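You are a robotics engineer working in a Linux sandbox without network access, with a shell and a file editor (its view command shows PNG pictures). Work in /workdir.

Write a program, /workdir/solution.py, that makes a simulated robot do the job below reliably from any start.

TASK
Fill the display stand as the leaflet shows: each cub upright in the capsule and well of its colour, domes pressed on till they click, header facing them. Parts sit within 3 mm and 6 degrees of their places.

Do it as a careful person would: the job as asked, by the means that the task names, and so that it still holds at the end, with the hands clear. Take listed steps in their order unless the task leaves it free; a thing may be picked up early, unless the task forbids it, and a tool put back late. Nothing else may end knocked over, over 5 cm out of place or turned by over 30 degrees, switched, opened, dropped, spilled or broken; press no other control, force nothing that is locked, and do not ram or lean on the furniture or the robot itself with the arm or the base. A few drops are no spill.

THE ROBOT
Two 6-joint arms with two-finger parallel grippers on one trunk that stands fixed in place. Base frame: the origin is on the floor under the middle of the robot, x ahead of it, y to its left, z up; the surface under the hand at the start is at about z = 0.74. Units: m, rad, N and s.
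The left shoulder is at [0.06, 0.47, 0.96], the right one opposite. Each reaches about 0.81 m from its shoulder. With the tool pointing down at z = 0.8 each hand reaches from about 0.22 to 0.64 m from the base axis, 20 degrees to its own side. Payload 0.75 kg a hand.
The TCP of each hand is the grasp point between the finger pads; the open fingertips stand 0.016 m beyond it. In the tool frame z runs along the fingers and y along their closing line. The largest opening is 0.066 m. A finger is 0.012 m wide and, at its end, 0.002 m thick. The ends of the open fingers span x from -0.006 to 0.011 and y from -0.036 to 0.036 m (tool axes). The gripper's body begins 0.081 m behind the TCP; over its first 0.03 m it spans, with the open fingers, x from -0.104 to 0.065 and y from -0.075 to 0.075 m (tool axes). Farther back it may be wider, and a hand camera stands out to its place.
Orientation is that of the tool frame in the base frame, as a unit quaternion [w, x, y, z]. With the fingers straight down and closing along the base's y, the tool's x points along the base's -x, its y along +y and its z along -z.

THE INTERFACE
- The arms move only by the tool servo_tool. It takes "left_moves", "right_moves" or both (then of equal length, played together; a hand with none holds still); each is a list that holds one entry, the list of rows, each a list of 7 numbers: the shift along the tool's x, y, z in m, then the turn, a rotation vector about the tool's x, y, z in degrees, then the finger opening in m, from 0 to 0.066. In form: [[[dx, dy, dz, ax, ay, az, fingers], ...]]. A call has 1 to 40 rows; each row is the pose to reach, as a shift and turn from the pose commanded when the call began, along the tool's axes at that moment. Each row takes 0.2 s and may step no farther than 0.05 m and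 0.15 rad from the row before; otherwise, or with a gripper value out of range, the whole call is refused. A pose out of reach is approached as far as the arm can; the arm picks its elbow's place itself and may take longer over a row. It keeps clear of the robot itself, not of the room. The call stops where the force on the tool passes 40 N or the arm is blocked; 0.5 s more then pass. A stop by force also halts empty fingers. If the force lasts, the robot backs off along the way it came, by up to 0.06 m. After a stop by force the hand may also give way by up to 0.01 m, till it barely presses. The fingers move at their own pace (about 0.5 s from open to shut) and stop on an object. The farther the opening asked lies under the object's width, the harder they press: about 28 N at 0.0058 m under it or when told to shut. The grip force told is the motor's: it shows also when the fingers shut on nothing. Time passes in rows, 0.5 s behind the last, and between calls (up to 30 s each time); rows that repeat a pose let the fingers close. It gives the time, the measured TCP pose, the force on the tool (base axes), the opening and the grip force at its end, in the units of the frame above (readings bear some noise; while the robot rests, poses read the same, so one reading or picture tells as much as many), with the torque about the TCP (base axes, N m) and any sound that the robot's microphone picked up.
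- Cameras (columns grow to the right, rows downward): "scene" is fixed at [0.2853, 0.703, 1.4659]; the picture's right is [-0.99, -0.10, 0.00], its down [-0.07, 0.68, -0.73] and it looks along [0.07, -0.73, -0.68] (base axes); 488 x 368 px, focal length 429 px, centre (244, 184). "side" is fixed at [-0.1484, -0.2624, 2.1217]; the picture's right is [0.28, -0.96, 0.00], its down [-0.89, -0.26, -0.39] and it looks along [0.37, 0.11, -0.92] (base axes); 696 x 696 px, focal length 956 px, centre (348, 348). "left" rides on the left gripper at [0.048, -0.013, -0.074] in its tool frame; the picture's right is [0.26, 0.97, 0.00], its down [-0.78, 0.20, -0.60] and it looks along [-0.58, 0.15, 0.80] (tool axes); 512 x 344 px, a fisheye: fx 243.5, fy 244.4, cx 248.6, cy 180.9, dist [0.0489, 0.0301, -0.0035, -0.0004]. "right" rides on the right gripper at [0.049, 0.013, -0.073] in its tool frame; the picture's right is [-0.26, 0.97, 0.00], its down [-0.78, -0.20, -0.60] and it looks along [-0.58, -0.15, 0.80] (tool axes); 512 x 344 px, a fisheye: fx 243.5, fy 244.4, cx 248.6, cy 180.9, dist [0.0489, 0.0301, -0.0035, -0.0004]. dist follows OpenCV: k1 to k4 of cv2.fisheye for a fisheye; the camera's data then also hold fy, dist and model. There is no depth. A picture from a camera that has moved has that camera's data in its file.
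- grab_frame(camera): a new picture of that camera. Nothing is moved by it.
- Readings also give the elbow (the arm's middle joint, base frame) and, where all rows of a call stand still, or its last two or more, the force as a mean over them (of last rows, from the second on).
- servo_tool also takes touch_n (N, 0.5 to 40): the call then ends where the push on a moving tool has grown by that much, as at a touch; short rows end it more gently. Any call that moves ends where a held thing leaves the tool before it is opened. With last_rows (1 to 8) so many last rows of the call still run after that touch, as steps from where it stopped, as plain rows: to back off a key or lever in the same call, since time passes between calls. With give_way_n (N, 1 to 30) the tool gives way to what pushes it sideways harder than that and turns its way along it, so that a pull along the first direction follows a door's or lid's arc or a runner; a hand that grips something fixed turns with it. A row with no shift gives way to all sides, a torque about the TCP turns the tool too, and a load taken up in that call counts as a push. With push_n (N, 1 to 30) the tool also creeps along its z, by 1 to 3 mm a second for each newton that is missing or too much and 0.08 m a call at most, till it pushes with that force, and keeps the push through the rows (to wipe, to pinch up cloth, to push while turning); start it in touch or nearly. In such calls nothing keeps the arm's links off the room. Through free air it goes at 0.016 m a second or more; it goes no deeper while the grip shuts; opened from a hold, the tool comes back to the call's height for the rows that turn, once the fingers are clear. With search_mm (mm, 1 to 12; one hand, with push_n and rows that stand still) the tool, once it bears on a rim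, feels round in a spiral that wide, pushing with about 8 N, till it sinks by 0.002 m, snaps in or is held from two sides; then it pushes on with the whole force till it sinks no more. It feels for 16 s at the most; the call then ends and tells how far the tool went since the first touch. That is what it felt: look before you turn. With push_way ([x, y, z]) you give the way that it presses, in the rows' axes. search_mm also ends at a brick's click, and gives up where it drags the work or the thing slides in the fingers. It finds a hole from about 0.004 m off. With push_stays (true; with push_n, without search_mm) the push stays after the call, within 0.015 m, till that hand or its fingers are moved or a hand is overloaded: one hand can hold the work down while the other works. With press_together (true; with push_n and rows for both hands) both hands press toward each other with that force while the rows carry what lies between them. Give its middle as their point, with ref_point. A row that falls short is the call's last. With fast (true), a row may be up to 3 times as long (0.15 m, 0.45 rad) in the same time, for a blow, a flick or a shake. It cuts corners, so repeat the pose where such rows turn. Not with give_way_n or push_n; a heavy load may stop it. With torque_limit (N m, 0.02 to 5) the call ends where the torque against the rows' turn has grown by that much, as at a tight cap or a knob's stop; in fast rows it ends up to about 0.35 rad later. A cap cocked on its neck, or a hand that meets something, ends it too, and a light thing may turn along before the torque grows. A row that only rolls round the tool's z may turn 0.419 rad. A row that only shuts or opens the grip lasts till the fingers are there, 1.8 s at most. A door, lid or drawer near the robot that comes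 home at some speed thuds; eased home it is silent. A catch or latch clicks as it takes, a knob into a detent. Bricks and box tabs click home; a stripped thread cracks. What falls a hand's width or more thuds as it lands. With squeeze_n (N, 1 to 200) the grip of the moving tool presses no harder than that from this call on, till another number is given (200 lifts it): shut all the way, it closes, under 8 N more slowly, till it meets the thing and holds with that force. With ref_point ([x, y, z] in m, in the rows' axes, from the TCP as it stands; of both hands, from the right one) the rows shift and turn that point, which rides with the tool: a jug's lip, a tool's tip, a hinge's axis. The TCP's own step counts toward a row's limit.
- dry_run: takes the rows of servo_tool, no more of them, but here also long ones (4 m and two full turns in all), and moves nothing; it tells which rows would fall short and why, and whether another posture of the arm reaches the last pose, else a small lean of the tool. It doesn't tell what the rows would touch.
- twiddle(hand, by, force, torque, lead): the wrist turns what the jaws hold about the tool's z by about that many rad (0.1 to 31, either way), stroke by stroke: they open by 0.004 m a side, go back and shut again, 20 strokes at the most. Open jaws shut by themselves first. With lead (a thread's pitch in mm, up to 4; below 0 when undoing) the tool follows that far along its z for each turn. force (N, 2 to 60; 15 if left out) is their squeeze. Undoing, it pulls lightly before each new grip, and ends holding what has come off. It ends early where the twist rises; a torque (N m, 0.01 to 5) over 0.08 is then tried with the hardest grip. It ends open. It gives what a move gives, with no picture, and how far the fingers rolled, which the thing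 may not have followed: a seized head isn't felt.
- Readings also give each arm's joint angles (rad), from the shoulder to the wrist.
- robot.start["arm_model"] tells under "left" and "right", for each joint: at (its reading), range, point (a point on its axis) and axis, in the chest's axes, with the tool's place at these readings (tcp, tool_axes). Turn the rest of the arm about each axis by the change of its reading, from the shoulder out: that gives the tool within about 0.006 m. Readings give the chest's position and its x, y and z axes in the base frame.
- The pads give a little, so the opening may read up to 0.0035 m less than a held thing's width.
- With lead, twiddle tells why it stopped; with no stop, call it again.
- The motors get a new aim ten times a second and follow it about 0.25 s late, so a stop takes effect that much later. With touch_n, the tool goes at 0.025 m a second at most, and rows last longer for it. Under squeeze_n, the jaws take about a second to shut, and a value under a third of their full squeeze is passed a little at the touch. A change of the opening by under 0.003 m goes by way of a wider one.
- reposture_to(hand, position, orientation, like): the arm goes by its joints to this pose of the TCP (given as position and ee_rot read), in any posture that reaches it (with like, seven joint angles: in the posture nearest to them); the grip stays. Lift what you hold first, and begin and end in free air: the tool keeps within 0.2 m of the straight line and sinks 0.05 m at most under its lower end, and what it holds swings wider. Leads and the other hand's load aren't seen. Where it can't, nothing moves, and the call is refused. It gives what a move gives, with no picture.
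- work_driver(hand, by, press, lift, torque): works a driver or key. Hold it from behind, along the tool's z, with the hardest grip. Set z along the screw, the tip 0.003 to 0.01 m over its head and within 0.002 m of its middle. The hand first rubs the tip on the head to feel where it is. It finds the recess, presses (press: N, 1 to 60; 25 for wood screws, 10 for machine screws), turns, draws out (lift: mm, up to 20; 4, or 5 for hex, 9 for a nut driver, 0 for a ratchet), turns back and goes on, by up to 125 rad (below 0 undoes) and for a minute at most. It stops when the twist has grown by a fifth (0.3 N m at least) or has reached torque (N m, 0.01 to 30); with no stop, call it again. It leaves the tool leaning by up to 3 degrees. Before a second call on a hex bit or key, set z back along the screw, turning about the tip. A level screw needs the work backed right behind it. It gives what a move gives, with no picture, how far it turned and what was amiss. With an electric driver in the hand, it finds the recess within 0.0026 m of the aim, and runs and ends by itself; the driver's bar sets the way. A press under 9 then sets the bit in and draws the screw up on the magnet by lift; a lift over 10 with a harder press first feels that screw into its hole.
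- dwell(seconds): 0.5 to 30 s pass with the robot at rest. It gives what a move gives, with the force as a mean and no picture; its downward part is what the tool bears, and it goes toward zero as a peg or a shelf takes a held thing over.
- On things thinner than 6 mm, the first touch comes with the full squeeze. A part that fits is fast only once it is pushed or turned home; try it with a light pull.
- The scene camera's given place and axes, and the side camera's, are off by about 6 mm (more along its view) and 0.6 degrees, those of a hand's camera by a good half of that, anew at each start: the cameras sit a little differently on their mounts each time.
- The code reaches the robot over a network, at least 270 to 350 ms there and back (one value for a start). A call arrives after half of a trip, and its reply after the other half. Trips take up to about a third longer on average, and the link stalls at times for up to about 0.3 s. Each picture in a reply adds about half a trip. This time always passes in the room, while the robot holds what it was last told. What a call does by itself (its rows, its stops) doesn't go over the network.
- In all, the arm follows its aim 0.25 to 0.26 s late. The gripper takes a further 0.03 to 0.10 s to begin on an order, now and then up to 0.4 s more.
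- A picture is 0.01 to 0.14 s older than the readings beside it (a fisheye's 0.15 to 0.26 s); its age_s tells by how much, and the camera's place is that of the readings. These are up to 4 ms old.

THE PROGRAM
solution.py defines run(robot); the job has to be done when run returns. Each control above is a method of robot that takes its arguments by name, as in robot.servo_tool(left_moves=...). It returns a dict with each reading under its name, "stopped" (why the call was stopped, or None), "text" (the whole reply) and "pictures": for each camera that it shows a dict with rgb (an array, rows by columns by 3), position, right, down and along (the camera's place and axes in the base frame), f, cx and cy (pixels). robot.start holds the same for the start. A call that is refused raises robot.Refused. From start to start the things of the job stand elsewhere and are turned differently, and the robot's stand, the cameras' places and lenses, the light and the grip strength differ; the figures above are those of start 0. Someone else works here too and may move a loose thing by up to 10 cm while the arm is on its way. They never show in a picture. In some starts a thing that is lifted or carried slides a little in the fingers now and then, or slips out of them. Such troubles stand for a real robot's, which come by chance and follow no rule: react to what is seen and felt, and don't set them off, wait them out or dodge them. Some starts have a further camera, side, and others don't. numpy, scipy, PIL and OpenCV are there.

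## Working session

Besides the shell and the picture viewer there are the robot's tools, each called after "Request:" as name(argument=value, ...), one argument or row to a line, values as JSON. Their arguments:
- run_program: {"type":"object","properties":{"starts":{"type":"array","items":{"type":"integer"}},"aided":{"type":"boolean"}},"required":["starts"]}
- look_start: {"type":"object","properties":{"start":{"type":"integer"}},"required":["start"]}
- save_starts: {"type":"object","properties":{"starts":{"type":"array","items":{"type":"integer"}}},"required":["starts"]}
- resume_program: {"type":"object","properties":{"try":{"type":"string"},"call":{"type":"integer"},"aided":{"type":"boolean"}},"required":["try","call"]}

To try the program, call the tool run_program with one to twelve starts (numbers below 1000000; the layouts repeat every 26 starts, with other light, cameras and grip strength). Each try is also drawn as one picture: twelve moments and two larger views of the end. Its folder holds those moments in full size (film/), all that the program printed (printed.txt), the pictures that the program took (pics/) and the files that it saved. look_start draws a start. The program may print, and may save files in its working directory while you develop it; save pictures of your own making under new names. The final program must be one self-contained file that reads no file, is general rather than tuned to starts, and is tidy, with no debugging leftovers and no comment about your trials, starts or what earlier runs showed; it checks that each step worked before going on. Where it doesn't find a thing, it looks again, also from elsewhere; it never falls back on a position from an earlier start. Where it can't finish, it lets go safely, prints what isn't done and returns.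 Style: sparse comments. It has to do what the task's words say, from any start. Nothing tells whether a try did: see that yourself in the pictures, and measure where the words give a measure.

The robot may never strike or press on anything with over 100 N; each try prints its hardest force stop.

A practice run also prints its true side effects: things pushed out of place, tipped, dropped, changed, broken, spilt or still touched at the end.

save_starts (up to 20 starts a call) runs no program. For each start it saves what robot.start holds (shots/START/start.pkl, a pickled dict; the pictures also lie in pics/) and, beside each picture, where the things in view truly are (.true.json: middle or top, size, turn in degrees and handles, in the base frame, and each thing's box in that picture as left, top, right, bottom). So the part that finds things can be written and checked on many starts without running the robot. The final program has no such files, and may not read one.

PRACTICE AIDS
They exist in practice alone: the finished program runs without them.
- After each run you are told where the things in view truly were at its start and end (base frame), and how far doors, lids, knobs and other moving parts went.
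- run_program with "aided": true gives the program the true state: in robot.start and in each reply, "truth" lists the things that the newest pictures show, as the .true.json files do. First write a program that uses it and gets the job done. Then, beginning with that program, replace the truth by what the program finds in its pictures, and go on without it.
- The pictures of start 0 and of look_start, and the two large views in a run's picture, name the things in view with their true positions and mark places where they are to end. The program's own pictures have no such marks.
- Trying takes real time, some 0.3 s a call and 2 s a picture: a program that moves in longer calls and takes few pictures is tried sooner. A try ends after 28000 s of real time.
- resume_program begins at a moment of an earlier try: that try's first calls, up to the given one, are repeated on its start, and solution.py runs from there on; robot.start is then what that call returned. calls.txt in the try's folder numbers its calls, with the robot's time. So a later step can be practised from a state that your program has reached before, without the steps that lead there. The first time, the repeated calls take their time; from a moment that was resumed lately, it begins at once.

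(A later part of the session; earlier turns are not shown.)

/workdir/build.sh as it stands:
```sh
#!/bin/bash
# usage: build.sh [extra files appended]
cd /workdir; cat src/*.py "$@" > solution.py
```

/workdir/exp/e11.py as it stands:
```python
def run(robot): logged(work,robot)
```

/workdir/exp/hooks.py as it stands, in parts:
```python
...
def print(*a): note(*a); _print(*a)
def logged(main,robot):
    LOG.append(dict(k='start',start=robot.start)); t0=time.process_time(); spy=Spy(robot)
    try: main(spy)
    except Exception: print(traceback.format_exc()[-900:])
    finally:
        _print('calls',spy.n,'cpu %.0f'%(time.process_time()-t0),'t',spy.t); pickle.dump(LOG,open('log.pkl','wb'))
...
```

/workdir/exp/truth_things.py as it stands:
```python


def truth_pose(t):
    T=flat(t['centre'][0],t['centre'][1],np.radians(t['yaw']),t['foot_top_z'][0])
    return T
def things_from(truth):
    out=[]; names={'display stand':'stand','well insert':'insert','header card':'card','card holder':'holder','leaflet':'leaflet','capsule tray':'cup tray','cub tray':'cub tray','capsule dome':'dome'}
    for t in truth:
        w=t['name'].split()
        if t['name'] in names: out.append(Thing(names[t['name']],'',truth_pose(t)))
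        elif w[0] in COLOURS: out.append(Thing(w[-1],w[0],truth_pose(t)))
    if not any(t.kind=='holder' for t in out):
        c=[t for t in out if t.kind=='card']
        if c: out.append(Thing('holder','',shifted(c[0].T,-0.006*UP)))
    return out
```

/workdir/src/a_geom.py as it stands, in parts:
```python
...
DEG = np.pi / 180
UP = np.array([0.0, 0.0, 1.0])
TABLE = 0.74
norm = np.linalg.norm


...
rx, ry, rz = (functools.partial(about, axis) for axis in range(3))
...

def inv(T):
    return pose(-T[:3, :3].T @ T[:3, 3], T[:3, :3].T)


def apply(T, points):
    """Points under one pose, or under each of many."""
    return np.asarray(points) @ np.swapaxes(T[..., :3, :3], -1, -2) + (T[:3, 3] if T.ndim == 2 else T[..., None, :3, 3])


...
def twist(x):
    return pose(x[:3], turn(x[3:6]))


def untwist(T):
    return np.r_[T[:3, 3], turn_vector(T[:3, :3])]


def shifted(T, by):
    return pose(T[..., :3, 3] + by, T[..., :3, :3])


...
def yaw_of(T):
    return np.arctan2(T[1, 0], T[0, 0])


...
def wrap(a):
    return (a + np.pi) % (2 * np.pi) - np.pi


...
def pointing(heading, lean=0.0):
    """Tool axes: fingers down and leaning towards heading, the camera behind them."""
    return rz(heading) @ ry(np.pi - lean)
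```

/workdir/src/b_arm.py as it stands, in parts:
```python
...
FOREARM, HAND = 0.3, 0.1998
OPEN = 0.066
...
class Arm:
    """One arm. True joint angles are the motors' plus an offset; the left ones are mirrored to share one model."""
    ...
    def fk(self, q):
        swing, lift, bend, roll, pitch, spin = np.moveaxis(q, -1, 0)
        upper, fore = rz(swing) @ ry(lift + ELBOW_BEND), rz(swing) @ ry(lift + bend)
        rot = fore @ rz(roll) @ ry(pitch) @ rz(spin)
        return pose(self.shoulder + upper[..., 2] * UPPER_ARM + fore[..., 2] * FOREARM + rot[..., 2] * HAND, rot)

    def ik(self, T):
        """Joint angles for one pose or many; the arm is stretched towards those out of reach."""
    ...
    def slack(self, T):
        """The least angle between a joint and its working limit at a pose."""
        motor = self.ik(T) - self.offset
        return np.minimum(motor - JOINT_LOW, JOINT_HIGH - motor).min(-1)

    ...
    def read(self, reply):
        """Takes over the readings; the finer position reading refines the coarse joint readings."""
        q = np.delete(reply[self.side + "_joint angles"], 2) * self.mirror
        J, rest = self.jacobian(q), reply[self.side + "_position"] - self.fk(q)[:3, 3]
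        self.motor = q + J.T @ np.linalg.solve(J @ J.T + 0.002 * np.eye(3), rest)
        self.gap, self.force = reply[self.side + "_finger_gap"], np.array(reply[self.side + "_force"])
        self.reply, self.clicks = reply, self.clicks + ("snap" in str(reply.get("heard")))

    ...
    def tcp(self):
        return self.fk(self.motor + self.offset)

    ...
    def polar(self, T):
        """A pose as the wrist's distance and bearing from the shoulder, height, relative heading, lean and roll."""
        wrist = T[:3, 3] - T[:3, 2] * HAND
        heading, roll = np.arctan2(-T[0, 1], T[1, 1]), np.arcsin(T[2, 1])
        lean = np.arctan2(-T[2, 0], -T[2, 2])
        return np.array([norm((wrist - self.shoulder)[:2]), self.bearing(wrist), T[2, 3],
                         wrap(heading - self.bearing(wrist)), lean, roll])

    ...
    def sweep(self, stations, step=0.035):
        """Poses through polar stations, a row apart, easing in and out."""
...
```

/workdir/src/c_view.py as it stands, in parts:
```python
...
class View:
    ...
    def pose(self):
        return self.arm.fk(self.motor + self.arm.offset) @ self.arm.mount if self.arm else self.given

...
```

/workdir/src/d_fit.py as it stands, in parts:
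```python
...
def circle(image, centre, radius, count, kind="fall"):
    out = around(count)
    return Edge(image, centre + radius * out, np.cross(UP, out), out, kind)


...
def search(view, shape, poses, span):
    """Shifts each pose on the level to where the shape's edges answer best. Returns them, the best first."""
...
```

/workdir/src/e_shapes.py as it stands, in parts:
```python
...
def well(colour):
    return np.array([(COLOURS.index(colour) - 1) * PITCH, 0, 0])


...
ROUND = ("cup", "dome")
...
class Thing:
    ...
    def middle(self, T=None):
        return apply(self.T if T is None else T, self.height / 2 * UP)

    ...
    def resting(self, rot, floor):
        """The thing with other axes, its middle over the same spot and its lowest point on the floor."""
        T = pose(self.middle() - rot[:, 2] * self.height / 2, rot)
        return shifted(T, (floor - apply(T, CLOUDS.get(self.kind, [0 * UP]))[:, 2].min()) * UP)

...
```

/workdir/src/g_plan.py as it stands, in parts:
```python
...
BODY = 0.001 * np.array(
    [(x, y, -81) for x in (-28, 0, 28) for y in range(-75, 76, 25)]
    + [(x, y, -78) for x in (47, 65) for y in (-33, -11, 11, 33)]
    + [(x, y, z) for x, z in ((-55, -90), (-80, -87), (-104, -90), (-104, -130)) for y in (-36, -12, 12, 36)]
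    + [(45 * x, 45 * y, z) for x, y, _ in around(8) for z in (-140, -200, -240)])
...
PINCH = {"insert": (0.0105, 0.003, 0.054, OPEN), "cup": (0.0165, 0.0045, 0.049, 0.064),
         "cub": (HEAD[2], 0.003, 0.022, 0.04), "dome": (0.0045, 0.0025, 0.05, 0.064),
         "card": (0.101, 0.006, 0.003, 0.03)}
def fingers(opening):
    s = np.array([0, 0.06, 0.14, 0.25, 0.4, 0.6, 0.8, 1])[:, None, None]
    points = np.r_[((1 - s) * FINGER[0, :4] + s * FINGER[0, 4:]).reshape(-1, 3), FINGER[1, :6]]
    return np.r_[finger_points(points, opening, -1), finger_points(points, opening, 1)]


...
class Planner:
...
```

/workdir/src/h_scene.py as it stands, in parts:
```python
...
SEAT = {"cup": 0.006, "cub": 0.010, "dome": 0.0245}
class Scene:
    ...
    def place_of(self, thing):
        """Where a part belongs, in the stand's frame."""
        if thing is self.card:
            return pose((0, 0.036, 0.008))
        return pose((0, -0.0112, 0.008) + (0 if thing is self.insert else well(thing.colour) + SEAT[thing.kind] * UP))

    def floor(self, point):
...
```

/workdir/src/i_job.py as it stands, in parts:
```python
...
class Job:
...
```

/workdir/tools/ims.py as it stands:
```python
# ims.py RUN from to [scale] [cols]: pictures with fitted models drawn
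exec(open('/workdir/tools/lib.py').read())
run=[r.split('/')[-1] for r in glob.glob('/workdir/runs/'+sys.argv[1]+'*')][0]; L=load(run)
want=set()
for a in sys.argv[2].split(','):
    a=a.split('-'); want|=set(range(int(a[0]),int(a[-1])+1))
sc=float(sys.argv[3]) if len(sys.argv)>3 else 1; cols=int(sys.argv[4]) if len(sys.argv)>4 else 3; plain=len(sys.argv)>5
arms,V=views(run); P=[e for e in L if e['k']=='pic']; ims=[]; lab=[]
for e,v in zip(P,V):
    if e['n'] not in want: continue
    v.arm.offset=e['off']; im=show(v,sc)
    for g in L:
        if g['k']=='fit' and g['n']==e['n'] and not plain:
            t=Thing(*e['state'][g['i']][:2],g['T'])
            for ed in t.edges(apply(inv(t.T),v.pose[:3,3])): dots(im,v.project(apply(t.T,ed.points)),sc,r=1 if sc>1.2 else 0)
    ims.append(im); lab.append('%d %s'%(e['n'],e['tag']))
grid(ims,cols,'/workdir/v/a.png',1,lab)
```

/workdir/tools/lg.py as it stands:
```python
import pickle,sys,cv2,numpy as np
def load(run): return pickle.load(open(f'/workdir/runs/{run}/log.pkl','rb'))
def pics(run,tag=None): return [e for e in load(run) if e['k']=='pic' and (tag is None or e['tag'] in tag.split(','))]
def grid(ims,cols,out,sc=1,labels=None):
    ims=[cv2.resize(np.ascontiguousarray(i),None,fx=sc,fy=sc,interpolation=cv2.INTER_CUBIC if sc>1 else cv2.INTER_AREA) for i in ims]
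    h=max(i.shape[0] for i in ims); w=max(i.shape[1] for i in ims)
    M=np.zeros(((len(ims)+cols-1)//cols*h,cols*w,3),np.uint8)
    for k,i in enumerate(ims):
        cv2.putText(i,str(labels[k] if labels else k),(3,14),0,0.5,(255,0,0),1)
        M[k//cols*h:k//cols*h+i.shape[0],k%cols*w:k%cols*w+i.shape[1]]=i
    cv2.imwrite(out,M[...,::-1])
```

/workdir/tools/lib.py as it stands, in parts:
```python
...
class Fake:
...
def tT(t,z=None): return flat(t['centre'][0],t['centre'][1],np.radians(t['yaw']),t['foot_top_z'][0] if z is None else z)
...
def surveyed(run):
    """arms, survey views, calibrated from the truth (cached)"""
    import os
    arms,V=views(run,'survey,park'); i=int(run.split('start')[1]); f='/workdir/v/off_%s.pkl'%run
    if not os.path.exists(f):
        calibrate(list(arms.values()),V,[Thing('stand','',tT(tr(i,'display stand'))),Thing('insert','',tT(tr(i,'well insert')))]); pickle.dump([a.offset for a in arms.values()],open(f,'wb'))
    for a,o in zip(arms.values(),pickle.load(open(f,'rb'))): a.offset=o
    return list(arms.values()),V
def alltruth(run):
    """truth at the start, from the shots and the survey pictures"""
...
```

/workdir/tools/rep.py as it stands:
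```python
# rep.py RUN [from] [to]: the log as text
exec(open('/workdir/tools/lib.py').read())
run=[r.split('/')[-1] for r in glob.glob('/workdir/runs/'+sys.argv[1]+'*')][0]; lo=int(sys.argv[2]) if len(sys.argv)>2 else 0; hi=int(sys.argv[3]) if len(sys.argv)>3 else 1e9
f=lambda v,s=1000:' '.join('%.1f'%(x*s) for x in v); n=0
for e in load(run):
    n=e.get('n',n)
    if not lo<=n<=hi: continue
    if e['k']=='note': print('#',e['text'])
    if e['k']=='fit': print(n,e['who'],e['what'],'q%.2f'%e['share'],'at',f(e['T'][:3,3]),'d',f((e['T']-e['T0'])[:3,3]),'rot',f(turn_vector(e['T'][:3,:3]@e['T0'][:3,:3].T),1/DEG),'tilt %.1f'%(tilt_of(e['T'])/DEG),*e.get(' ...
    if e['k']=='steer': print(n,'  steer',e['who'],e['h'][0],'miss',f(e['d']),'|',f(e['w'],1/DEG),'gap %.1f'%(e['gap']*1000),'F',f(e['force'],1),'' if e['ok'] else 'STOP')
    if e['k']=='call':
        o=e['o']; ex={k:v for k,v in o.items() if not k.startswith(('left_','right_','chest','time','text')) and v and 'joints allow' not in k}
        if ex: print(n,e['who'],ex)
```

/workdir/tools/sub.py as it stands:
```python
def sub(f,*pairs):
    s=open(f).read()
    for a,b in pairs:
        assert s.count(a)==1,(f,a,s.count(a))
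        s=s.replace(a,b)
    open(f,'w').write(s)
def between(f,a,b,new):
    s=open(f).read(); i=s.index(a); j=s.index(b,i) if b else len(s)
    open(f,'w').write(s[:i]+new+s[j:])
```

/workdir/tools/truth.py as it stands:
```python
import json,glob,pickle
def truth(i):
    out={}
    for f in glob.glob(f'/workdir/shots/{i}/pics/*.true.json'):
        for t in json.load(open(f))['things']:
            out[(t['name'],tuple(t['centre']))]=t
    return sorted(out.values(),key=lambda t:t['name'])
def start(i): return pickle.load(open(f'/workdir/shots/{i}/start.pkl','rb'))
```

```bash
cd /workdir && export OMP_NUM_THREADS=1 && python3 - <<'EOF'
exec(open('tools/sub.py').read())
sub('src/h_scene.py',('''        return pose((0, -0.0112, 0.008) + (0 if thing is self.insert else well(thing.colour) + SEAT[thing.kind] * UP))
''','''        recess = pose((0, -0.0112, 0.008))
        return recess if thing is self.insert else shifted(recess, well(thing.colour) + SEAT[thing.kind] * UP)
'''))
sub('exp/hooks.py',("print(traceback.format_exc()[-900:])","print('\\n'.join(l for l in traceback.format_exc().split('\\n') if not l.startswith('    '))[-400:])"))
EOF
cat > tools/mock.py <<'EOF'
# mock.py layouts...: runs the job on a perfect kinematic robot with true poses in place of pictures
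exec(open('/workdir/tools/lib.py').read())
exec(open('/workdir/exp/truth_things.py').read())
import time,traceback,os,copy
def note(*a): pass
class Refused(Exception): pass
def full_truth(i):
    T=truth(i); names={t['name'] for t in T}
    for f in glob.glob('/workdir/runs/*_start*/log.pkl'):
        r=f.split('/')[-2]
        if int(r[:3])>=12 and int(r.split('start')[1])%26==i%26 and not {'leaflet','cub tray','capsule tray'}<=names:
            for t in alltruth(r):
                if t['name'] not in names: T.append(t); names.add(t['name'])
    return T
class Mock:
    Refused=Refused
    def __init__(s,i):
        s.start=start(i); s.arms={h:Arm(s,h) for h in('left','right')}; s.gap={h:OPEN for h in s.arms}; s.held={h:None for h in s.arms}; s.n=0; s.rows=0; s.worst={}
        f='/workdir/v/truth%d.pkl'%i
        if not os.path.exists(f): pickle.dump(full_truth(i),open(f,'wb'))
        s.tt=pickle.load(open(f,'rb')); s.world=things_from(s.tt)
        for t in s.world:
            if t.kind=='cub' and [u for u in s.tt if u['name']==str(t)][0]['tilt']>45: t.T=t.resting(rz(yaw_of(t.T))@rx(-83*DEG),TABLE)
    def grab_frame(s,camera): s.n+=1; return {'pictures':{camera:None}}
    def servo_tool(s,**k):
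        s.n+=1; text=''; heard=None
        for h,a in s.arms.items():
            if h+'_moves' not in k: continue
            rows=np.array(k[h+'_moves'][0]); T0=a.command; s.rows+=len(rows)
            d=np.diff(np.r_[np.zeros((1,7)),rows],axis=0)
            assert len(rows)<=40 and norm(d[:,:3],axis=1).max()<=.05 and norm(d[:,3:6],axis=1).max()<=8.6
            for r in rows:
                a.command=T0@twist(np.r_[r[:3],r[3:6]*DEG]); a.motor=a.ik(a.command)
                if norm((a.fk(a.motor)-a.command)[:3,3])>.004: text='out of reach'
                s.worst['slack']=min(s.worst.get('slack',9),float(a.slack(a.command)))
                if s.held[h]: s.held[h][0].T=a.command@s.held[h][1]
            if text: a.command=a.fk(a.motor)
            o=rows[-1,6]
            if s.held[h] and o>s.gap[h]:
                t=s.held[h][0]; s.held[h]=None
            if not s.held[h]:
                s.gap[h]=o
                for t in s.world:
                    if t.kind in PINCH and o<PINCH[t.kind][2]:
                        p=apply(inv(t.T)@a.command,(0.003,0,0.012))-PINCH[t.kind][0]*UP
                        if t.kind in('card','insert'): p[0]=0
                        if norm(p)<.008: s.held[h]=(t,inv(a.command)@t.T); s.gap[h]=PINCH[t.kind][2]-.001; break
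            if s.held[h] and s.held[h][0].kind=='dome' and any(c.kind=='cup' and norm((c.T-s.held[h][0].T)[:3,3])<.018 for c in s.world): heard='snap'
        o={'stopped':None,'text':text,'heard':heard}
        for h,a in s.arms.items():
            o.update({h+'_joint angles':np.insert(a.motor*a.mirror,2,0),h+'_position':a.fk(a.motor)[:3,3],h+'_finger_gap':s.gap[h],h+'_force':[0,0,0]})
        return o
    def true(s,th):
        same=[t for t in s.world if t.kind==th.kind and t.colour in('',th.colour)]
        if th.T is None:
            same=[t for t in same if not any(o.kind==th.kind and o.T is not None and norm((o.T-t.T)[:2,3])<.01 for o in s.job.scene.things)]
            return same[0] if same else None
        return min(same,key=lambda t:norm((t.T-th.T)[:3,3]))
class DummyView:
    def __init__(s,p,arm=None,white=None): s.white=None; s.arm=arm; s.pose=arm.tcp@arm.mount
View=DummyView; find_mount=lambda *a:None; calibrate=lambda *a:None; Chart=lambda v:v
Arm.band=property(lambda s:np.full(6,1e-5))
Arm.command_for=lambda s,w,rot:pose(s.command[:3,3]+w,rot)
def find(s,chart,things,near=None):
    for t in things: t.T=None
    for t in things:
        w=R.true(t); t.T=None if w is None else w.T.copy()
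def measure(s,things,views,weights,poses=None,span=0):
    T=R.true(things[0]).T.copy()
    if things[0].kind in ROUND: T=pose(T[:3,3],things[0].T[:3,:3])
    if things[0].mounted: T=things[0].T
    return T,0.9
Scene.find=find; Scene.measure=measure
_init=Job.__init__
def init(s,r): r.job=s; _init(s,r)
Job.__init__=init
_nl=Planner.next_leg
def nl(s,t,*a):
    leg=_nl(s,t,*a); R.legs.append('%s%s%s%.0f'%(t.colour[:1],t.kind[:3],leg.arm.side[0].upper(),leg.cost)); return leg
Planner.next_leg=nl
if os.path.exists('/workdir/tools/mock_more.py'): exec(open('/workdir/tools/mock_more.py').read())
for i in [int(a) for a in sys.argv[1:]]:
    R=Mock(i); R.legs=[]; t=time.time()
    try: (globals().get('run') or work)(R)
    except Exception: print(traceback.format_exc()[-700:])
    print(i,'n',R.n,'slack %.2f'%R.worst['slack'],' '.join(l for l in R.legs if not l[-1] in '0123' or l[-2].isdigit()),'legs',len(R.legs),'%.0fs'%(time.time()-t),*R.__dict__.get('notes',[]))
EOF
python3 tools/mock.py 0 1 2 3 4 5 6 7 8 9 10 11 12 > v/o1.txt & python3 tools/mock.py 13 14 15 16 17 18 19 20 21 22 23 24 25 > v/o2.txt; wait; cat v/o1.txt v/o2.txt | cut -c1-200 | head -60
```

```text
0 n 279 slack 0.01 bcubL4 ycubL10 legs 12 19s
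tion.from_matrix(rot).as_rotvec()
           ~~~~~~~~~~~~~~~~~~~~^^^^^
  File "scipy/spatial/transform/_rotation.pyx", line 1159, in scipy.spatial.transform._rotation.Rotation.from_matrix
    u, s, vh = gufunc(a, signature=signature)
               ~~~~~~^^^^^^^^^^^^^^^^^^^^^^^^
    raise LinAlgError("SVD did not converge")
numpy.linalg.LinAlgError: SVD did not converge

1 n 178 slack -1.24  legs 7 6s
_place(thing, leg.arm):
       ~~~~~~~~~~~~~^^^^^^^^^^^^^^^^
  File "/workdir/src/i_job.py", line 224, in in_place
    error = untwist(inv(goal) @ T)
  File "/workdir/src/a_geom.py", line 68, in untwist
    return np.r_[T[:3, 3], turn_vector(T[:3, :3])]
                           ~~~~~~~~~~~^^^^^^^^^^^
  File "/workdir/src/a_geom.py", line 60, in turn_vector
    return Rotation.from_matrix(rot).as_rotvec()
           ~~~~~~~~~~~~~~~~~~~~^^^^^
  File "scipy/spatial/transform/_rotation.pyx", line 1143, in scipy.spatial.transform._rotation.Rotation.from_matrix
ValueError: Non-positive determinant (left-handed or null coordinate frame) in rotation matrix 0: [[0. 0. 0.]
 [0. 0. 0.]
 [0. 0. 1.]].

2 n 200 slack -0.52 ycubL4 legs 8 10s
3 n 277 slack 0.08 insL5 pcubR4 legs 12 15s
_place(thing, leg.arm):
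       ~~~~~~~~~~~~~^^^^^^^^^^^^^^^^
  File "/workdir/src/i_job.py", line 224, in in_place
    error = untwist(inv(goal) @ T)
  File "/workdir/src/a_geom.py", line 68, in untwist
    return np.r_[T[:3, 3], turn_vector(T[:3, :3])]
                           ~~~~~~~~~~~^^^^^^^^^^^
  File "/workdir/src/a_geom.py", line 60, in turn_vector
    return Rotation.from_matrix(rot).as_rotvec()
           ~~~~~~~~~~~~~~~~~~~~^^^^^
  File "scipy/spatial/transform/_rotation.pyx", line 1143, in scipy.spatial.transform._rotation.Rotation.from_matrix
ValueError: Non-positive determinant (left-handed or null coordinate frame) in rotation matrix 0: [[0. 0. 0.]
 [0. 0. 0.]
 [0. 0. 1.]].

4 n 196 slack 0.03 pcupR4 pcubL6 legs 8 7s
5 n 258 slack 0.04 insL5 legs 11 10s
6 n 262 slack 0.10 pcupR4 legs 11 9s
7 n 239 slack -0.04  legs 10 13s
the yellow cup is not in the left hand
the blue cub is not in the left hand
8 n 304 slack 0.07 bcubL27 bcubL27 pdomR4 legs 14 18s
9 n 253 slack -0.02 pcubR9 ycubL4 legs 11 16s
_place(thing, leg.arm):
       ~~~~~~~~~~~~~^^^^^^^^^^^^^^^^
  File "/workdir/src/i_job.py", line 224, in in_place
    error = untwist(inv(goal) @ T)
  File "/workdir/src/a_geom.py", line 68, in untwist
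    return np.r_[T[:3, 3], turn_vector(T[:3, :3])]
                           ~~~~~~~~~~~^^^^^^^^^^^
  File "/workdir/src/a_geom.py", line 60, in turn_vector/workdir/src/h_scene.py:118: RuntimeWarning: overflow encountered in matmul
  thing.T = change @ thing.T
/workdir/src/i_job.py:180: RuntimeWarning: invalid value encountered in matmul
  return shifted(scene.stand.T @ place @ inv(thing.in_hand), height * UP)
numpy/linalg/_linalg.py:2431: RuntimeWarning: invalid value encountered in det
  r = _umath_linalg.det(a, signature=signature)
/workdir/src/h_scene.py:115: RuntimeWarning: overflow encountered in matmul
  change = T @ inv(self.stand.T)
/workdir/src/h_scene.py:118: RuntimeWarning: overflow encountered in matmul
  thing.T = change @ thing.T
/workdir/src/h_scene.py:118: RuntimeWarning: invalid value encountered in matmul
  thing.T = change @ thing.T
numpy/linalg/_linalg.py:2431: RuntimeWarning: invalid value encountered in det
  r = _umath_linalg.det(a, signature=signature)
```

```bash
cd /workdir && export OMP_NUM_THREADS=1 && python3 - <<'EOF'
exec(open('tools/sub.py').read())
sub('src/a_geom.py',('''def inv(T):
    return pose(-T[:3, :3].T @ T[:3, 3], T[:3, :3].T)


''',''),("norm = np.linalg.norm\n","inv, norm = np.linalg.inv, np.linalg.norm\n"))
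sub('tools/mock.py',("print(traceback.format_exc()[-700:])","print('\\n'.join(l for l in traceback.format_exc().split('\\n') if not l.startswith('    '))[-300:])"))
EOF
python3 tools/mock.py 0 1 2 3 4 5 6 7 8 9 10 11 12 > v/o1.txt 2>&1 & python3 tools/mock.py 13 14 15 16 17 18 19 20 21 22 23 24 25 > v/o2.txt 2>&1; wait; cat v/o1.txt v/o2.txt | cut -c1-200 | head -40
```

```text
0 n 279 slack 0.01 bcubL4 ycubL10 legs 12 19s
1 n 235 slack 0.06  legs 10 8s
2 n 254 slack 0.11 ycubL4 legs 11 14s
3 n 277 slack 0.08 insL5 pcubR4 legs 12 15s
4 n 291 slack 0.09 pcupR4 pcubL6 bdomR5 ydomR4 legs 13 15s
5 n 258 slack 0.04 insL5 legs 11 11s
6 n 262 slack 0.10 pcupR4 legs 11 10s
7 n 239 slack -0.04  legs 10 13s
the yellow cup is not in the left hand
the blue cub is not in the left hand
8 n 304 slack 0.07 bcubL27 bcubL27 pdomR4 legs 14 19s
9 n 253 slack -0.02 pcubR9 ycubL4 legs 11 16s
10 n 261 slack 0.08 pcupR4 legs 11 12s
11 n 240 slack 0.14  legs 10 10s
12 n 258 slack -0.06 ycubR9 legs 11 12s
13 n 268 slack 0.06 pcubL5 legs 11 14s
14 n 278 slack 0.04 insL8 insR5 bcubL5 legs 12 17s
15 n 239 slack 0.13  legs 10 9s
16 n 271 slack 0.03 insR12 legs 11 14s
17 n 274 slack -0.11 pcubL39 ycubL5 legs 12 18s
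18 n 244 slack 0.13  legs 10 10s
the yellow cup is not in the right hand
19 n 252 slack 0.02  legs 11 9s
20 n 279 slack 0.11 pcubL5 ycubL4 legs 12 19s
21 n 257 slack -0.08 ycubL4 ydomR7 legs 11 14s
22 n 307 slack -0.09 insR5 ycupR6 ycubL15 ydomR7 ydomL4 legs 14 18s
23 n 254 slack -0.10 bcupR4 ydomL33 legs 11 10s
24 n 269 slack 0.14 pcubR4 ycubL4 legs 12 17s
25 n 240 slack -0.11 insR35 legs 10 10s
```

```bash
cd /workdir && ./build.sh exp/hooks.py exp/e11.py; cat > tools/sum.py <<'EOF'
# sum.py RUNPREFIX: a short account of each run: notes, and the true errors of the parts at the end
exec(open('/workdir/tools/lib.py').read())
for d in sorted(glob.glob('/workdir/runs/'+sys.argv[1]+'*')):
    run=d.split('/')[-1]; L=load(run); print('==',run); n=0; pics_=[e for e in L if e['k']=='pic']; last=None; line=''
    for e in L:
        n=e.get('n',n)
        if e['k']=='pic': last=e
        if e['k']=='call' and e['o'].get('stopped'): print('  ',n,'STOP',e['who'][-2:],e['o']['stopped'][:110])
        if e['k']=='note':
            if not e['text'].startswith('placed'): print('  ',n,e['text'][:300]); continue
            w=e['text'].split(); T=last['truth'] or []; st=[t for t in T if t['name']=='display stand']; s=''
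            name=' '.join(w[1:w.index([x for x in w if x.startswith('[')][0])]); kind=name.split()[-1]; col=name.split()[0] if ' ' in name else ''
            if st:
                S=Scene(); G=tT(st[0])@S.place_of(Thing(kind,col) if col else getattr(S,kind)); c=Thing(kind).middle(G)
                ts=[t for t in T if t['name'].endswith(kind) and (kind=='dome' or t['name'].startswith(col))]
                if ts:
                    t=min(ts,key=lambda t:norm(t['centre']-c)); dd=(t['centre']-c)*1000
                    s='true %.1f %.1f t%d'%(norm(dd[:2]),dd[2],t['tilt'])+('' if kind in ROUND else ' y%d'%np.degrees(wrap(np.radians(t['yaw'])-yaw_of(G))))
            if len(sys.argv)>2: print('  ',n,' '.join(e['text'][7:].replace('[','').replace(']',' q').split()),'|',s)
EOF
```

```text
(no output)
```

Request:
run_program(
  starts=[0,1],
  aided=true,
)

```text
start 0: the program ran to its end; ended at 777 s after 322 calls; force stops 0; side effects: none; picture: runs/022_start0/film.png
truly, at the start (base frame, m): display stand middle [0.499, -0.067, 0.759], turned -19.0 degrees; well insert middle [0.317, -0.052, 0.747], turned -81.0 degrees; header card middle [0.597, 0.255, 0.801], turned -64.0 degrees; pink capsule cup middle [0.548, -0.2, 0.751], turned -144.0 degrees; pink cub middle [0.327, 0.148, 0.758], turned -54.0 degrees; blue capsule cup middle [0.381, -0.489, 0.751], turned -74.0 degrees; blue cub middle [0.501, 0.056, 0.758], turned 168.0 degrees; yellow capsule cup middle [0.599, -0.467, 0.751], turned 86.0 degrees; yellow cub middle [0.379, 0.318, 0.75], turned 78.0 degrees; capsule dome middle [0.263, -0.267, 0.755], turned 142.0 degrees; capsule dome middle [0.43, -0.331, 0.759], turned 171.0 degrees; capsule dome middle [0.516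, -0.388, 0.759], turned -90.0 degrees; capsule tray middle [0.44, -0.35, 0.748], turned -90.0 degrees; cub tray middle [0.454, 0.213, 0.748], turned -103.0 degrees
truly, at the end (base frame, m): display stand middle [0.5, -0.066, 0.759], turned -19.0 degrees; well insert middle [0.497, -0.077, 0.755], turned -19.0 degrees; header card middle [0.597, 0.255, 0.801], turned -64.0 degrees; pink capsule cup middle [0.433, -0.055, 0.765], turned -153.0 degrees; pink cub middle [0.432, -0.056, 0.776], turned -18.0 degrees; blue capsule cup middle [0.497, -0.077, 0.765], turned -153.0 degrees; blue cub middle [0.497, -0.078, 0.776], turned -18.0 degrees; yellow capsule cup middle [0.561, -0.099, 0.765], turned 147.0 degrees; yellow cub middle [0.379, 0.318, 0.75], turned 78.0 degrees; capsule dome middle [0.263, -0.267, 0.755], turned 142.0 degrees; capsule dome middle [0.43, -0.331, 0.759], turned 171.0 degrees; capsule dome middle [0.516, -0.388, 0.759], turned -90.0 degrees; road wheel middle [0.405, 0.599, 0.751], turned -90.0 degrees; cub tray middle [0.454, 0.213, 0.748], turned -103.0 degrees; drive gear middle [0.472, 0.595, 0.757], turned 30.0 degrees; gear tray middle [0.44, 0.655, 0.748], turned -90.0 degrees
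the blue cub does not sit right
the left arm was stopped on its way
the left arm was stopped on its way
the left arm was stopped on its way
the left arm was stopped on its way
the left arm was stopped on its way
the left arm was stopped on its way
the left arm was stopped on its way
the left arm was stopped on its way
Traceback (most recent call last):
  File "solution.py", line 1554, in logged
  File "solution.py", line 1509, in work
  File "solution.py", line 1503, in assemble
  File "solution.py", line 1499, in mount
<run_path>.Trouble: the yellow cub could not be put in place

calls 322 cpu 113 t 776.9

start 1: the program ran to its end; ended at 891 s after 431 calls; force stops 0; side effects: none; picture: runs/022_start1/film.png
truly, at the start (base frame, m): display stand middle [0.427, 0.07, 0.759], turned -102.0 degrees; well insert middle [0.26, 0.033, 0.747], turned -80.0 degrees; header card middle [0.487, 0.373, 0.801], turned -86.0 degrees; pink capsule cup middle [0.409, -0.151, 0.755], turned -90.0 degrees; pink cub middle [0.221, 0.264, 0.758], turned 34.0 degrees; blue capsule cup middle [0.485, -0.151, 0.755], turned -90.0 degrees; blue cub middle [0.243, 0.324, 0.758], turned -130.0 degrees; yellow capsule cup middle [0.38, -0.338, 0.751], turned -67.0 degrees; yellow cub middle [0.464, 0.24, 0.758], turned -5.0 degrees; capsule dome middle [0.363, -0.232, 0.759], turned 149.0 degrees; capsule dome middle [0.222, -0.134, 0.755], turned 105.0 degrees; capsule dome middle [0.453, -0.222, 0.759], turned -90.0 degrees; cub tray middle [0.37, 0.35, 0.748], turned -90.0 degrees; capsule tray middle [0.409, -0.189, 0.748], turned -90.0 degrees; card holder middle [0.485, 0.372, 0.752], turned -86.0 degrees; leaflet middle [0.694, 0.042, 0.873],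 turned -83.0 degrees
truly, at the end (base frame, m): display stand middle [0.427, 0.07, 0.759], turned -103.0 degrees; well insert middle [0.416, 0.072, 0.755], turned -103.0 degrees; header card middle [0.487, 0.373, 0.801], turned -86.0 degrees; pink capsule cup middle [0.445, 0.133, 0.78], turned 84.0 degrees; pink cub middle [0.435, 0.135, 0.771], turned -119.0 degrees; blue capsule cup middle [0.416, 0.072, 0.765], turned -2.0 degrees; blue cub middle [0.416, 0.072, 0.776], turned -105.0 degrees; yellow capsule cup middle [0.401, 0.006, 0.765], turned 136.0 degrees; yellow cub middle [0.408, 0.005, 0.777], turned -100.0 degrees; capsule dome middle [0.363, -0.232, 0.759], turned 149.0 degrees; capsule dome middle [0.425, 0.142, 0.777], turned -127.0 degrees; capsule dome middle [0.453, -0.222, 0.759], turned -90.0 degrees; cub tray middle [0.37, 0.35, 0.748], turned -90.0 degrees; card holder middle [0.485, 0.372, 0.752], turned -86.0 degrees; body tray middle [0.46, -0.75, 0.748], turned -90.0 degrees; leaflet middle [0.694, 0.042, 0.873], turned -83.0 degrees
the insert does not sit right
the insert does not sit right
the yellow cub does not sit right
the pink dome does not sit right
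the pink dome does not sit right
the left arm was stopped on its way
the left arm was stopped on its way
the left arm was stopped on its way
the left arm was stopped on its way
the left arm was stopped on its way
the left arm was stopped on its way
Traceback (most recent call last):
  File "solution.py", line 1554, in logged
  File "solution.py", line 1509, in work
  File "solution.py", line 1503, in assemble
  File "solution.py", line 1499, in mount
<run_path>.Trouble: the pink dome could not be put in place

calls 431 cpu 91 t 890.5
```

```bash
cd /workdir && export OMP_NUM_THREADS=1 && python3 tools/sum.py 022 v | grep -v "stopped on its way"; python3 - <<'EOF'
import pickle
for r in('022_start0','022_start1'):
    L=pickle.load(open(f'/workdir/runs/{r}/log.pkl','rb')); k=0
    for e in L:
        if e['k']=='call' and 'out of reach' in e['o']['text'] and k<2:
            k+=1; print(e['n'],e['who'],[l for l in e['o']['text'].split('\n') if 'reach' in l][0][:420])
EOF
```

```text
== 022_start0
   70 insert 0.3 0.6 0.3 0.1 q 0.97 | true 0.8 0.0 t0 y0
   95 pink cup 0.2 0.2 1. 0. q 0.91 | true 1.5 -0.5 t0
   116 blue cup 0.2 0.1 0.5 0. q 0.93 | true 0.8 -0.5 t0
   140 yellow cup 0.2 0.2 0.2 0. q 0.94 | true 0.4 -0.5 t0
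   168 pink cub 0.9 0.1 0.7 0.4 q 0.92 | true 1.5 -0.5 t0 y0
   219 blue cub 0. 0.9 0.7 7.8 q 0.86 | true 1.6 -0.5 t0 y8
   219 the blue cub does not sit right
   243 blue cub 0.4 1.2 0.3 0.9 q 0.84 | true 1.6 -0.5 t0 y0
   322 Traceback (most recent call last):
  File "solution.py", line 1554, in logged
  File "solution.py", line 1509, in work
  File "solution.py", line 1503, in assemble
  File "solution.py", line 1499, in mount
<run_path>.Trouble: the yellow cub could not be put in place

== 022_start1
   84 insert 7.7 0.6 0.6 0. q 0.98 | true 0.3 0.0 t0 y0
   84 the insert does not sit right
   112 insert 4.5 2.7 1. 0.2 q 0.98 | true 3.3 2.0 t1 y0
   112 the insert does not sit right
   134 insert 1.1 0.3 0.4 0. q 0.97 | true 0.3 0.0 t0 y0
   164 pink cup 0.9 0.1 0.3 0. q 0.77 | true 0.2 -0.5 t0
   184 blue cup 1. 1. 0.7 0. q 0.81 | true 0.7 -0.5 t0
   209 yellow cup 0.3 1.1 1.3 0. q 0.95 | true 0.2 -0.5 t0
   234 pink cub 0.5 0.3 0.8 0.1 q 0.93 | true 2.5 -0.5 t0 y0
   261 blue cub 0.3 2.3 0.5 1.6 q 0.89 | true 2.2 -0.5 t0 y0
   287 yellow cub 0.7 0.9 1.1 5.5 q 0.62 | true 1.5 -0.5 t0 y6
   287 the yellow cub does not sit right
   310 yellow cub 1.2 2.3 3.7 1.2 q 0.78 | true 1.9 -0.5 t0 y0
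   333 pink dome 1.5 2.6 6. 0. q 0.54 | true 0.2 -0.5 t0
   333 the pink dome does not sit right
   368 pink dome 4.1 3.5 9.9 0. q 0.53 | true 1.2 -0.5 t0
   368 the pink dome does not sit right
   431 Traceback (most recent call last):
  File "solution.py", line 1554, in logged
  File "solution.py", line 1509, in work
  File "solution.py", line 1503, in assemble
  File "solution.py", line 1499, in mount
<run_path>.Trouble: the pink dome could not be put in place

251 ['approach', 'travel', 'follow'] left hand out of reach, approached as far as the arm can: row 10 (row 10: the arm would meet the robot's body; short by 0.013 m and 0.017 rad)
254 ['approach', 'travel', 'follow'] left hand out of reach, approached as far as the arm can: row 2 (row 2: the arm would meet the robot's body; short by 0.011 m and 0.0 rad)
317 ['settle', 'steer', 'steer'] left hand out of reach, approached as far as the arm can: row 1 (row 1: the arm would meet the robot's body; short by 0.003 m and 0.0 rad)
378 ['approach', 'travel', 'follow'] left hand out of reach, approached as far as the arm can: row 7 (row 7: joint 6 at its end (1 is at the shoulder); short by 0.014 m and 0.087 rad)
```

```bash
cd /workdir && export OMP_NUM_THREADS=1 && cat > v/t1.py <<'EOF'
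exec(open('/workdir/tools/lib.py').read())
for run,ns in(('022_start0',(251,254)),('022_start1',(317,378))):
    L=load(run); st=L[0]['start']; A=Arm(Fake(st),'left')
    for e in L:
        if e['k']=='call' and e['n'] in ns:
            A.read(e['o']); T=A.tcp; print(e['n'],T[:3,3],'z',T[:3,2],'x',T[:3,0],'q',A.motor,'elbow',e['o']['left_elbow'],'wrist',T[:3,3]-HAND*T[:3,2]); P=apply(T,BODY); print('   minx',P[P[:,0].argmin()])
print(A.shoulder)
EOF
python3 v/t1.py; python3 tools/rep.py 022_start1 72 85; python3 tools/ims.py 022_start1 78,84 1.3 2
```

```text
251 [0.277 0.37  0.868] z [ 0.488 -0.04  -0.872] x [ 0.84  -0.249  0.482] q [-0.658 -0.376  2.765  0.733  0.41   2.117] elbow [0.0166, 0.5052, 1.2621] wrist [0.179 0.378 1.042]
   minx [0.117 0.366 0.928]
254 [0.26  0.385 0.883] z [ 0.477 -0.031 -0.879] x [ 0.848 -0.248  0.469] q [-0.648 -0.533  2.79   0.552  0.526  2.321] elbow [-0.0225, 0.5304, 1.2505] wrist [0.164 0.391 1.059]
   minx [0.101 0.38  0.945]
317 [ 0.229 -0.124  0.754] z [-0.323 -0.395 -0.86 ] x [-0.467 -0.724  0.507] q [-1.144  1.077  0.92  -0.585  0.976 -1.834] elbow [0.1828, 0.2028, 1.0491] wrist [ 0.294 -0.045  0.926]
   minx [ 0.181 -0.07   0.842]
378 [0.41  0.193 0.993] z [ 0.876  0.339 -0.344] x [ 0.099 -0.823 -0.56 ] q [-1.101  0.279  1.897  1.33   1.294 -3.056] elbow [0.1276, 0.3458, 1.2338] wrist [0.235 0.125 1.061]
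   minx [0.178 0.132 1.041]
[0.06 0.47 0.96]
72   steer put_in l miss -0.5 0.2 -0.0 | 0.1 -0.1 0.3 gap 53.2 F -9.6 13.0 2.0 
73 see_held insert q0.85 at 415.0 62.0 759.2 d 0.1 0.1 0.0 rot -0.0 0.0 -0.1 tilt 1.8
73 see_display stand q0.85 at 426.1 66.2 743.1 d 0.7 6.0 1.0 rot -1.7 0.3 -1.1 tilt 0.4
74   steer put_in l miss -0.3 1.9 -3.2 | 0.0 0.2 -0.4 gap 53.2 F 9.4 -9.8 -4.5 
75 see_held insert q0.86 at 415.8 67.0 763.3 d 0.2 0.3 -0.1 rot -0.0 -0.0 -0.0 tilt 0.2
75 see_display stand q0.86 at 425.9 66.0 743.8 d -0.2 -0.2 0.6 rot 0.2 0.7 0.0 tilt 1.2
76   steer put_in l miss 0.9 -0.9 1.0 | 0.5 0.3 0.2 gap 53.2 F 2.1 -3.6 2.4 
77 see_held insert q0.85 at 414.4 69.1 759.7 d -0.0 0.0 -0.2 rot 0.0 0.0 0.0 tilt 0.8
77 see_display stand q0.88 at 426.7 68.9 742.6 d 0.8 2.9 -1.2 rot -0.7 -1.5 -0.3 tilt 0.5
78   steer put_in l miss -0.8 -0.9 -0.5 | 0.1 0.2 -0.1 gap 53.2 F 9.0 -9.7 -5.0 
79 see_held insert q0.85 at 416.8 72.0 760.3 d 0.2 -0.3 0.2 rot -0.1 -0.1 -0.1 tilt 0.8
79 see_display stand q0.87 at 426.7 67.6 742.5 d -0.0 -1.4 -0.1 rot 0.4 -0.0 0.3 tilt 0.5
80   steer put_in l miss -0.2 -0.1 -3.1 | 1.7 1.4 0.1 gap 53.2 F 3.8 -2.9 7.5 
82   steer rise l miss 0.3 -0.3 2.3 | -1.5 -1.3 -0.0 gap 61.2 F -1.4 3.3 -3.3 
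83   steer rise l miss -0.0 -0.2 -1.2 | 0.0 0.2 -0.1 gap 61.2 F 11.1 -12.2 -3.3 
84 see_display stand q0.75 at 424.7 60.4 743.5 d -1.9 -7.1 1.0 rot 0.1 0.4 0.1 tilt 0.2
84 in_place insert q0.98 at 415.8 70.2 751.0 d 2.1 7.4 -0.5 rot -0.1 -0.6 -0.0 tilt 0.7
# placed insert [7.7 0.6 0.6 0. ] 0.98
# the insert does not sit right
```

View /workdir/v/a.png

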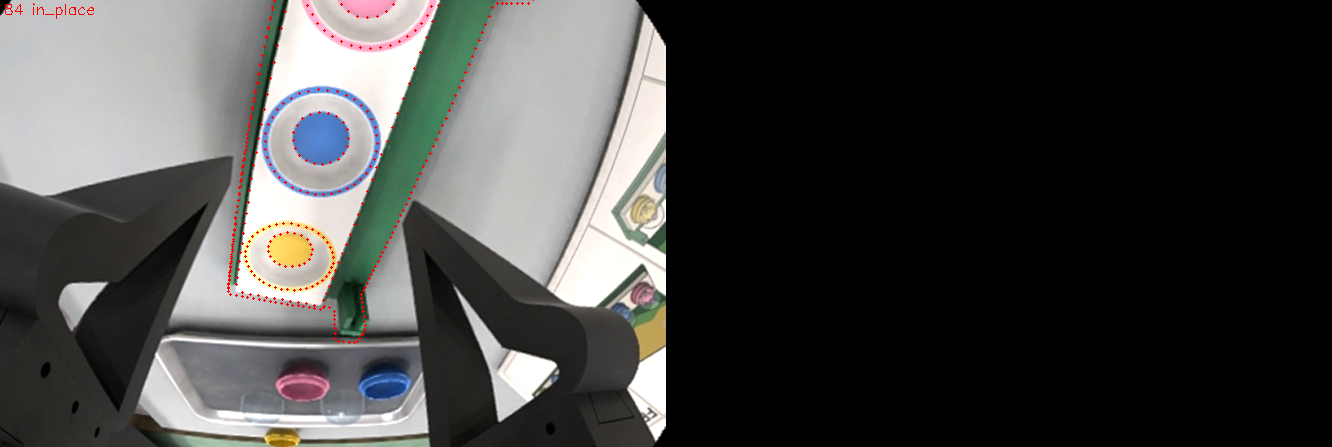

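```bash
cd /workdir && cat > exp/e12.py <<'EOF'
import pickle,re
def run(robot):
    out=[]; rng=np.random.default_rng(1)
    for side in('left','right'):
        A=Arm(robot,side); n=0
        while n<220:
            y=A.sign*rng.uniform(-0.2,0.62); z=rng.choice([0.755,0.765,0.8,0.83,0.88,0.95]); rot=pointing(rng.uniform(-np.pi,np.pi),rng.uniform(-40,60)*DEG)
            Ts=[pose((x,y,z),rot) for x in np.arange(0.36,0.15,-0.02)]
            ok=A.slack(np.array(Ts))>0
            if not ok[:4].all(): continue
            Ts=Ts[:np.argmin(np.r_[ok,False])]
            if min(apply(Ts[-1],BODY)[:,0])>0.185: continue
            n+=1
            ends=[A.polar(A.tcp),A.polar(shifted(Ts[0],(0,0,max(0,0.95-z))))]; P=list(A.sweep(ends,0.2))+Ts
            rows=[]; 
            for T in P:
                x=untwist(inv(A.command)@T); rows.append([*x[:3].tolist(),*np.degrees(x[3:]).tolist(),0.064])
            try: t=robot.dry_run(**{side+'_moves':[rows]})['text']
            except robot.Refused as e: t='REFUSED '+str(e)
            out.append((side,np.array(P),len(Ts),t))
    pickle.dump(out,open('probe.pkl','wb'))
EOF
./build.sh exp/e12.py
```

```text
(no output)
```

Request:
run_program(
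  starts=[1],
  aided=true,
)

```text
start 1: the program ran to its end; ended at 136 s after 440 calls; force stops 0; side effects: none; picture: runs/023_start1/film.png
truly, at the start (base frame, m): display stand middle [0.427, 0.07, 0.759], turned -102.0 degrees; well insert middle [0.26, 0.033, 0.747], turned -80.0 degrees; header card middle [0.487, 0.373, 0.801], turned -86.0 degrees; pink capsule cup middle [0.409, -0.151, 0.755], turned -90.0 degrees; pink cub middle [0.221, 0.264, 0.758], turned 34.0 degrees; blue capsule cup middle [0.485, -0.151, 0.755], turned -90.0 degrees; blue cub middle [0.243, 0.324, 0.758], turned -130.0 degrees; yellow capsule cup middle [0.38, -0.338, 0.751], turned -67.0 degrees; yellow cub middle [0.464, 0.24, 0.758], turned -5.0 degrees; capsule dome middle [0.363, -0.232, 0.759], turned 149.0 degrees; capsule dome middle [0.222, -0.134, 0.755], turned 105.0 degrees; capsule dome middle [0.453, -0.222, 0.759], turned -90.0 degrees; cub tray middle [0.37, 0.35, 0.748], turned -90.0 degrees; capsule tray middle [0.409, -0.189, 0.748], turned -90.0 degrees; card holder middle [0.485, 0.372, 0.752], turned -86.0 degrees; leaflet middle [0.694, 0.042, 0.873], turned -83.0 degrees
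truly, at the end (base frame, m): display stand middle [0.427, 0.07, 0.759], turned -102.0 degrees; well insert middle [0.26, 0.033, 0.747], turned -80.0 degrees; header card middle [0.487, 0.373, 0.801], turned -86.0 degrees; pink capsule cup middle [0.409, -0.151, 0.755], turned -90.0 degrees; pink cub middle [0.221, 0.264, 0.758], turned 34.0 degrees; blue capsule cup middle [0.485, -0.151, 0.755], turned -90.0 degrees; blue cub middle [0.243, 0.324, 0.758], turned -130.0 degrees; yellow capsule cup middle [0.38, -0.338, 0.751], turned -67.0 degrees; yellow cub middle [0.464, 0.24, 0.758], turned -5.0 degrees; capsule dome middle [0.363, -0.232, 0.759], turned 149.0 degrees; capsule dome middle [0.222, -0.134, 0.755], turned 105.0 degrees; capsule dome middle [0.453, -0.222, 0.759], turned -90.0 degrees; cub tray middle [0.37, 0.35, 0.748], turned -90.0 degrees; capsule tray middle [0.409, -0.189, 0.748], turned -90.0 degrees; card holder middle [0.485, 0.372, 0.752], turned -86.0 degrees; leaflet middle [0.694, 0.042, 0.873], turned -83.0 degrees
```

```bash
cd /workdir && python3 - <<'EOF'
import pickle,collections
P=pickle.load(open('runs/023_start1/probe.pkl','rb'))
k=0
for s,T,n,t in P:
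    if 'body' in t and k<2: k+=1; print(len(T),n,t[:700],'\n')
print(collections.Counter(('body' in t,'REFUSED' in t,'joint' in t) for *_,t in P))
EOF
```

```text
18 11 left hand would fall short: row 17, 18 (row 17: the arm would meet the robot's body; short by 0.011 m and 0.0 rad; no clear posture reaches the last pose from here) 

17 11 left hand would fall short: row 14, 15, 16, 17 (row 14: the arm would meet the robot's body; short by 0.02 m and 0.0 rad; no clear posture reaches the last pose from here) 

Counter({(True, False, False): 251, (False, False, False): 172, (False, False, True): 17})
```

```bash
cd /workdir && export OMP_NUM_THREADS=1 && cat > v/body.py <<'EOF'
exec(open('/workdir/tools/lib.py').read())
import re
P=pickle.load(open('runs/023_start1/probe.pkl','rb')); B=[];free=[]
for s,T,n,t in P:
    m=re.search(r'row (\d+): the arm would meet the robot.s body; short by ([\d.]+) m',t)
    if m:
        k=int(m[1])-1
        if k>len(T)-n and float(m[2])<=0.02: B.append(shifted(T[k],(float(m[2]),0,0)))
    elif 'short' not in t: free.append(T[-1])
B=np.array(B); free=np.array(free); print(len(B),len(free)); pickle.dump((B,free),open('v/body.pkl','wb'))
im=np.full((500,1400,3),255,np.uint8)
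for T,bad in [(T,1) for T in B]+[(T,0) for T in free]:
    p=apply(T,np.r_[BODY,fingers(.064)]); q=p[p[:,0].argmin()]
    c=tuple(int(v) for v in cv2.applyColorMap(np.uint8([[np.clip((q[0]-.1)/.1*255,0,255)]]),cv2.COLORMAP_JET)[0,0])
    uv=(int(700-q[1]*950),int(480-(q[2]-.74)*1100)); cv2.circle(im,uv,6 if bad else 3,c,-1 if bad else 1)
    if bad: cv2.putText(im,'%d'%(q[0]*1000),(uv[0]+5,uv[1]),0,.33,(0,0,0))
for z in(.8,.9,1.,1.1): cv2.putText(im,str(z),(0,int(480-(z-.74)*1100)),0,.5,(0,0,0))
for y in np.arange(-.6,.61,.2): cv2.putText(im,'%.1f'%y,(int(690-y*950),495),0,.5,(0,0,0))
cv2.imwrite('v/a.png',im)
EOF
python3 v/body.py
```

```text
223 156
```

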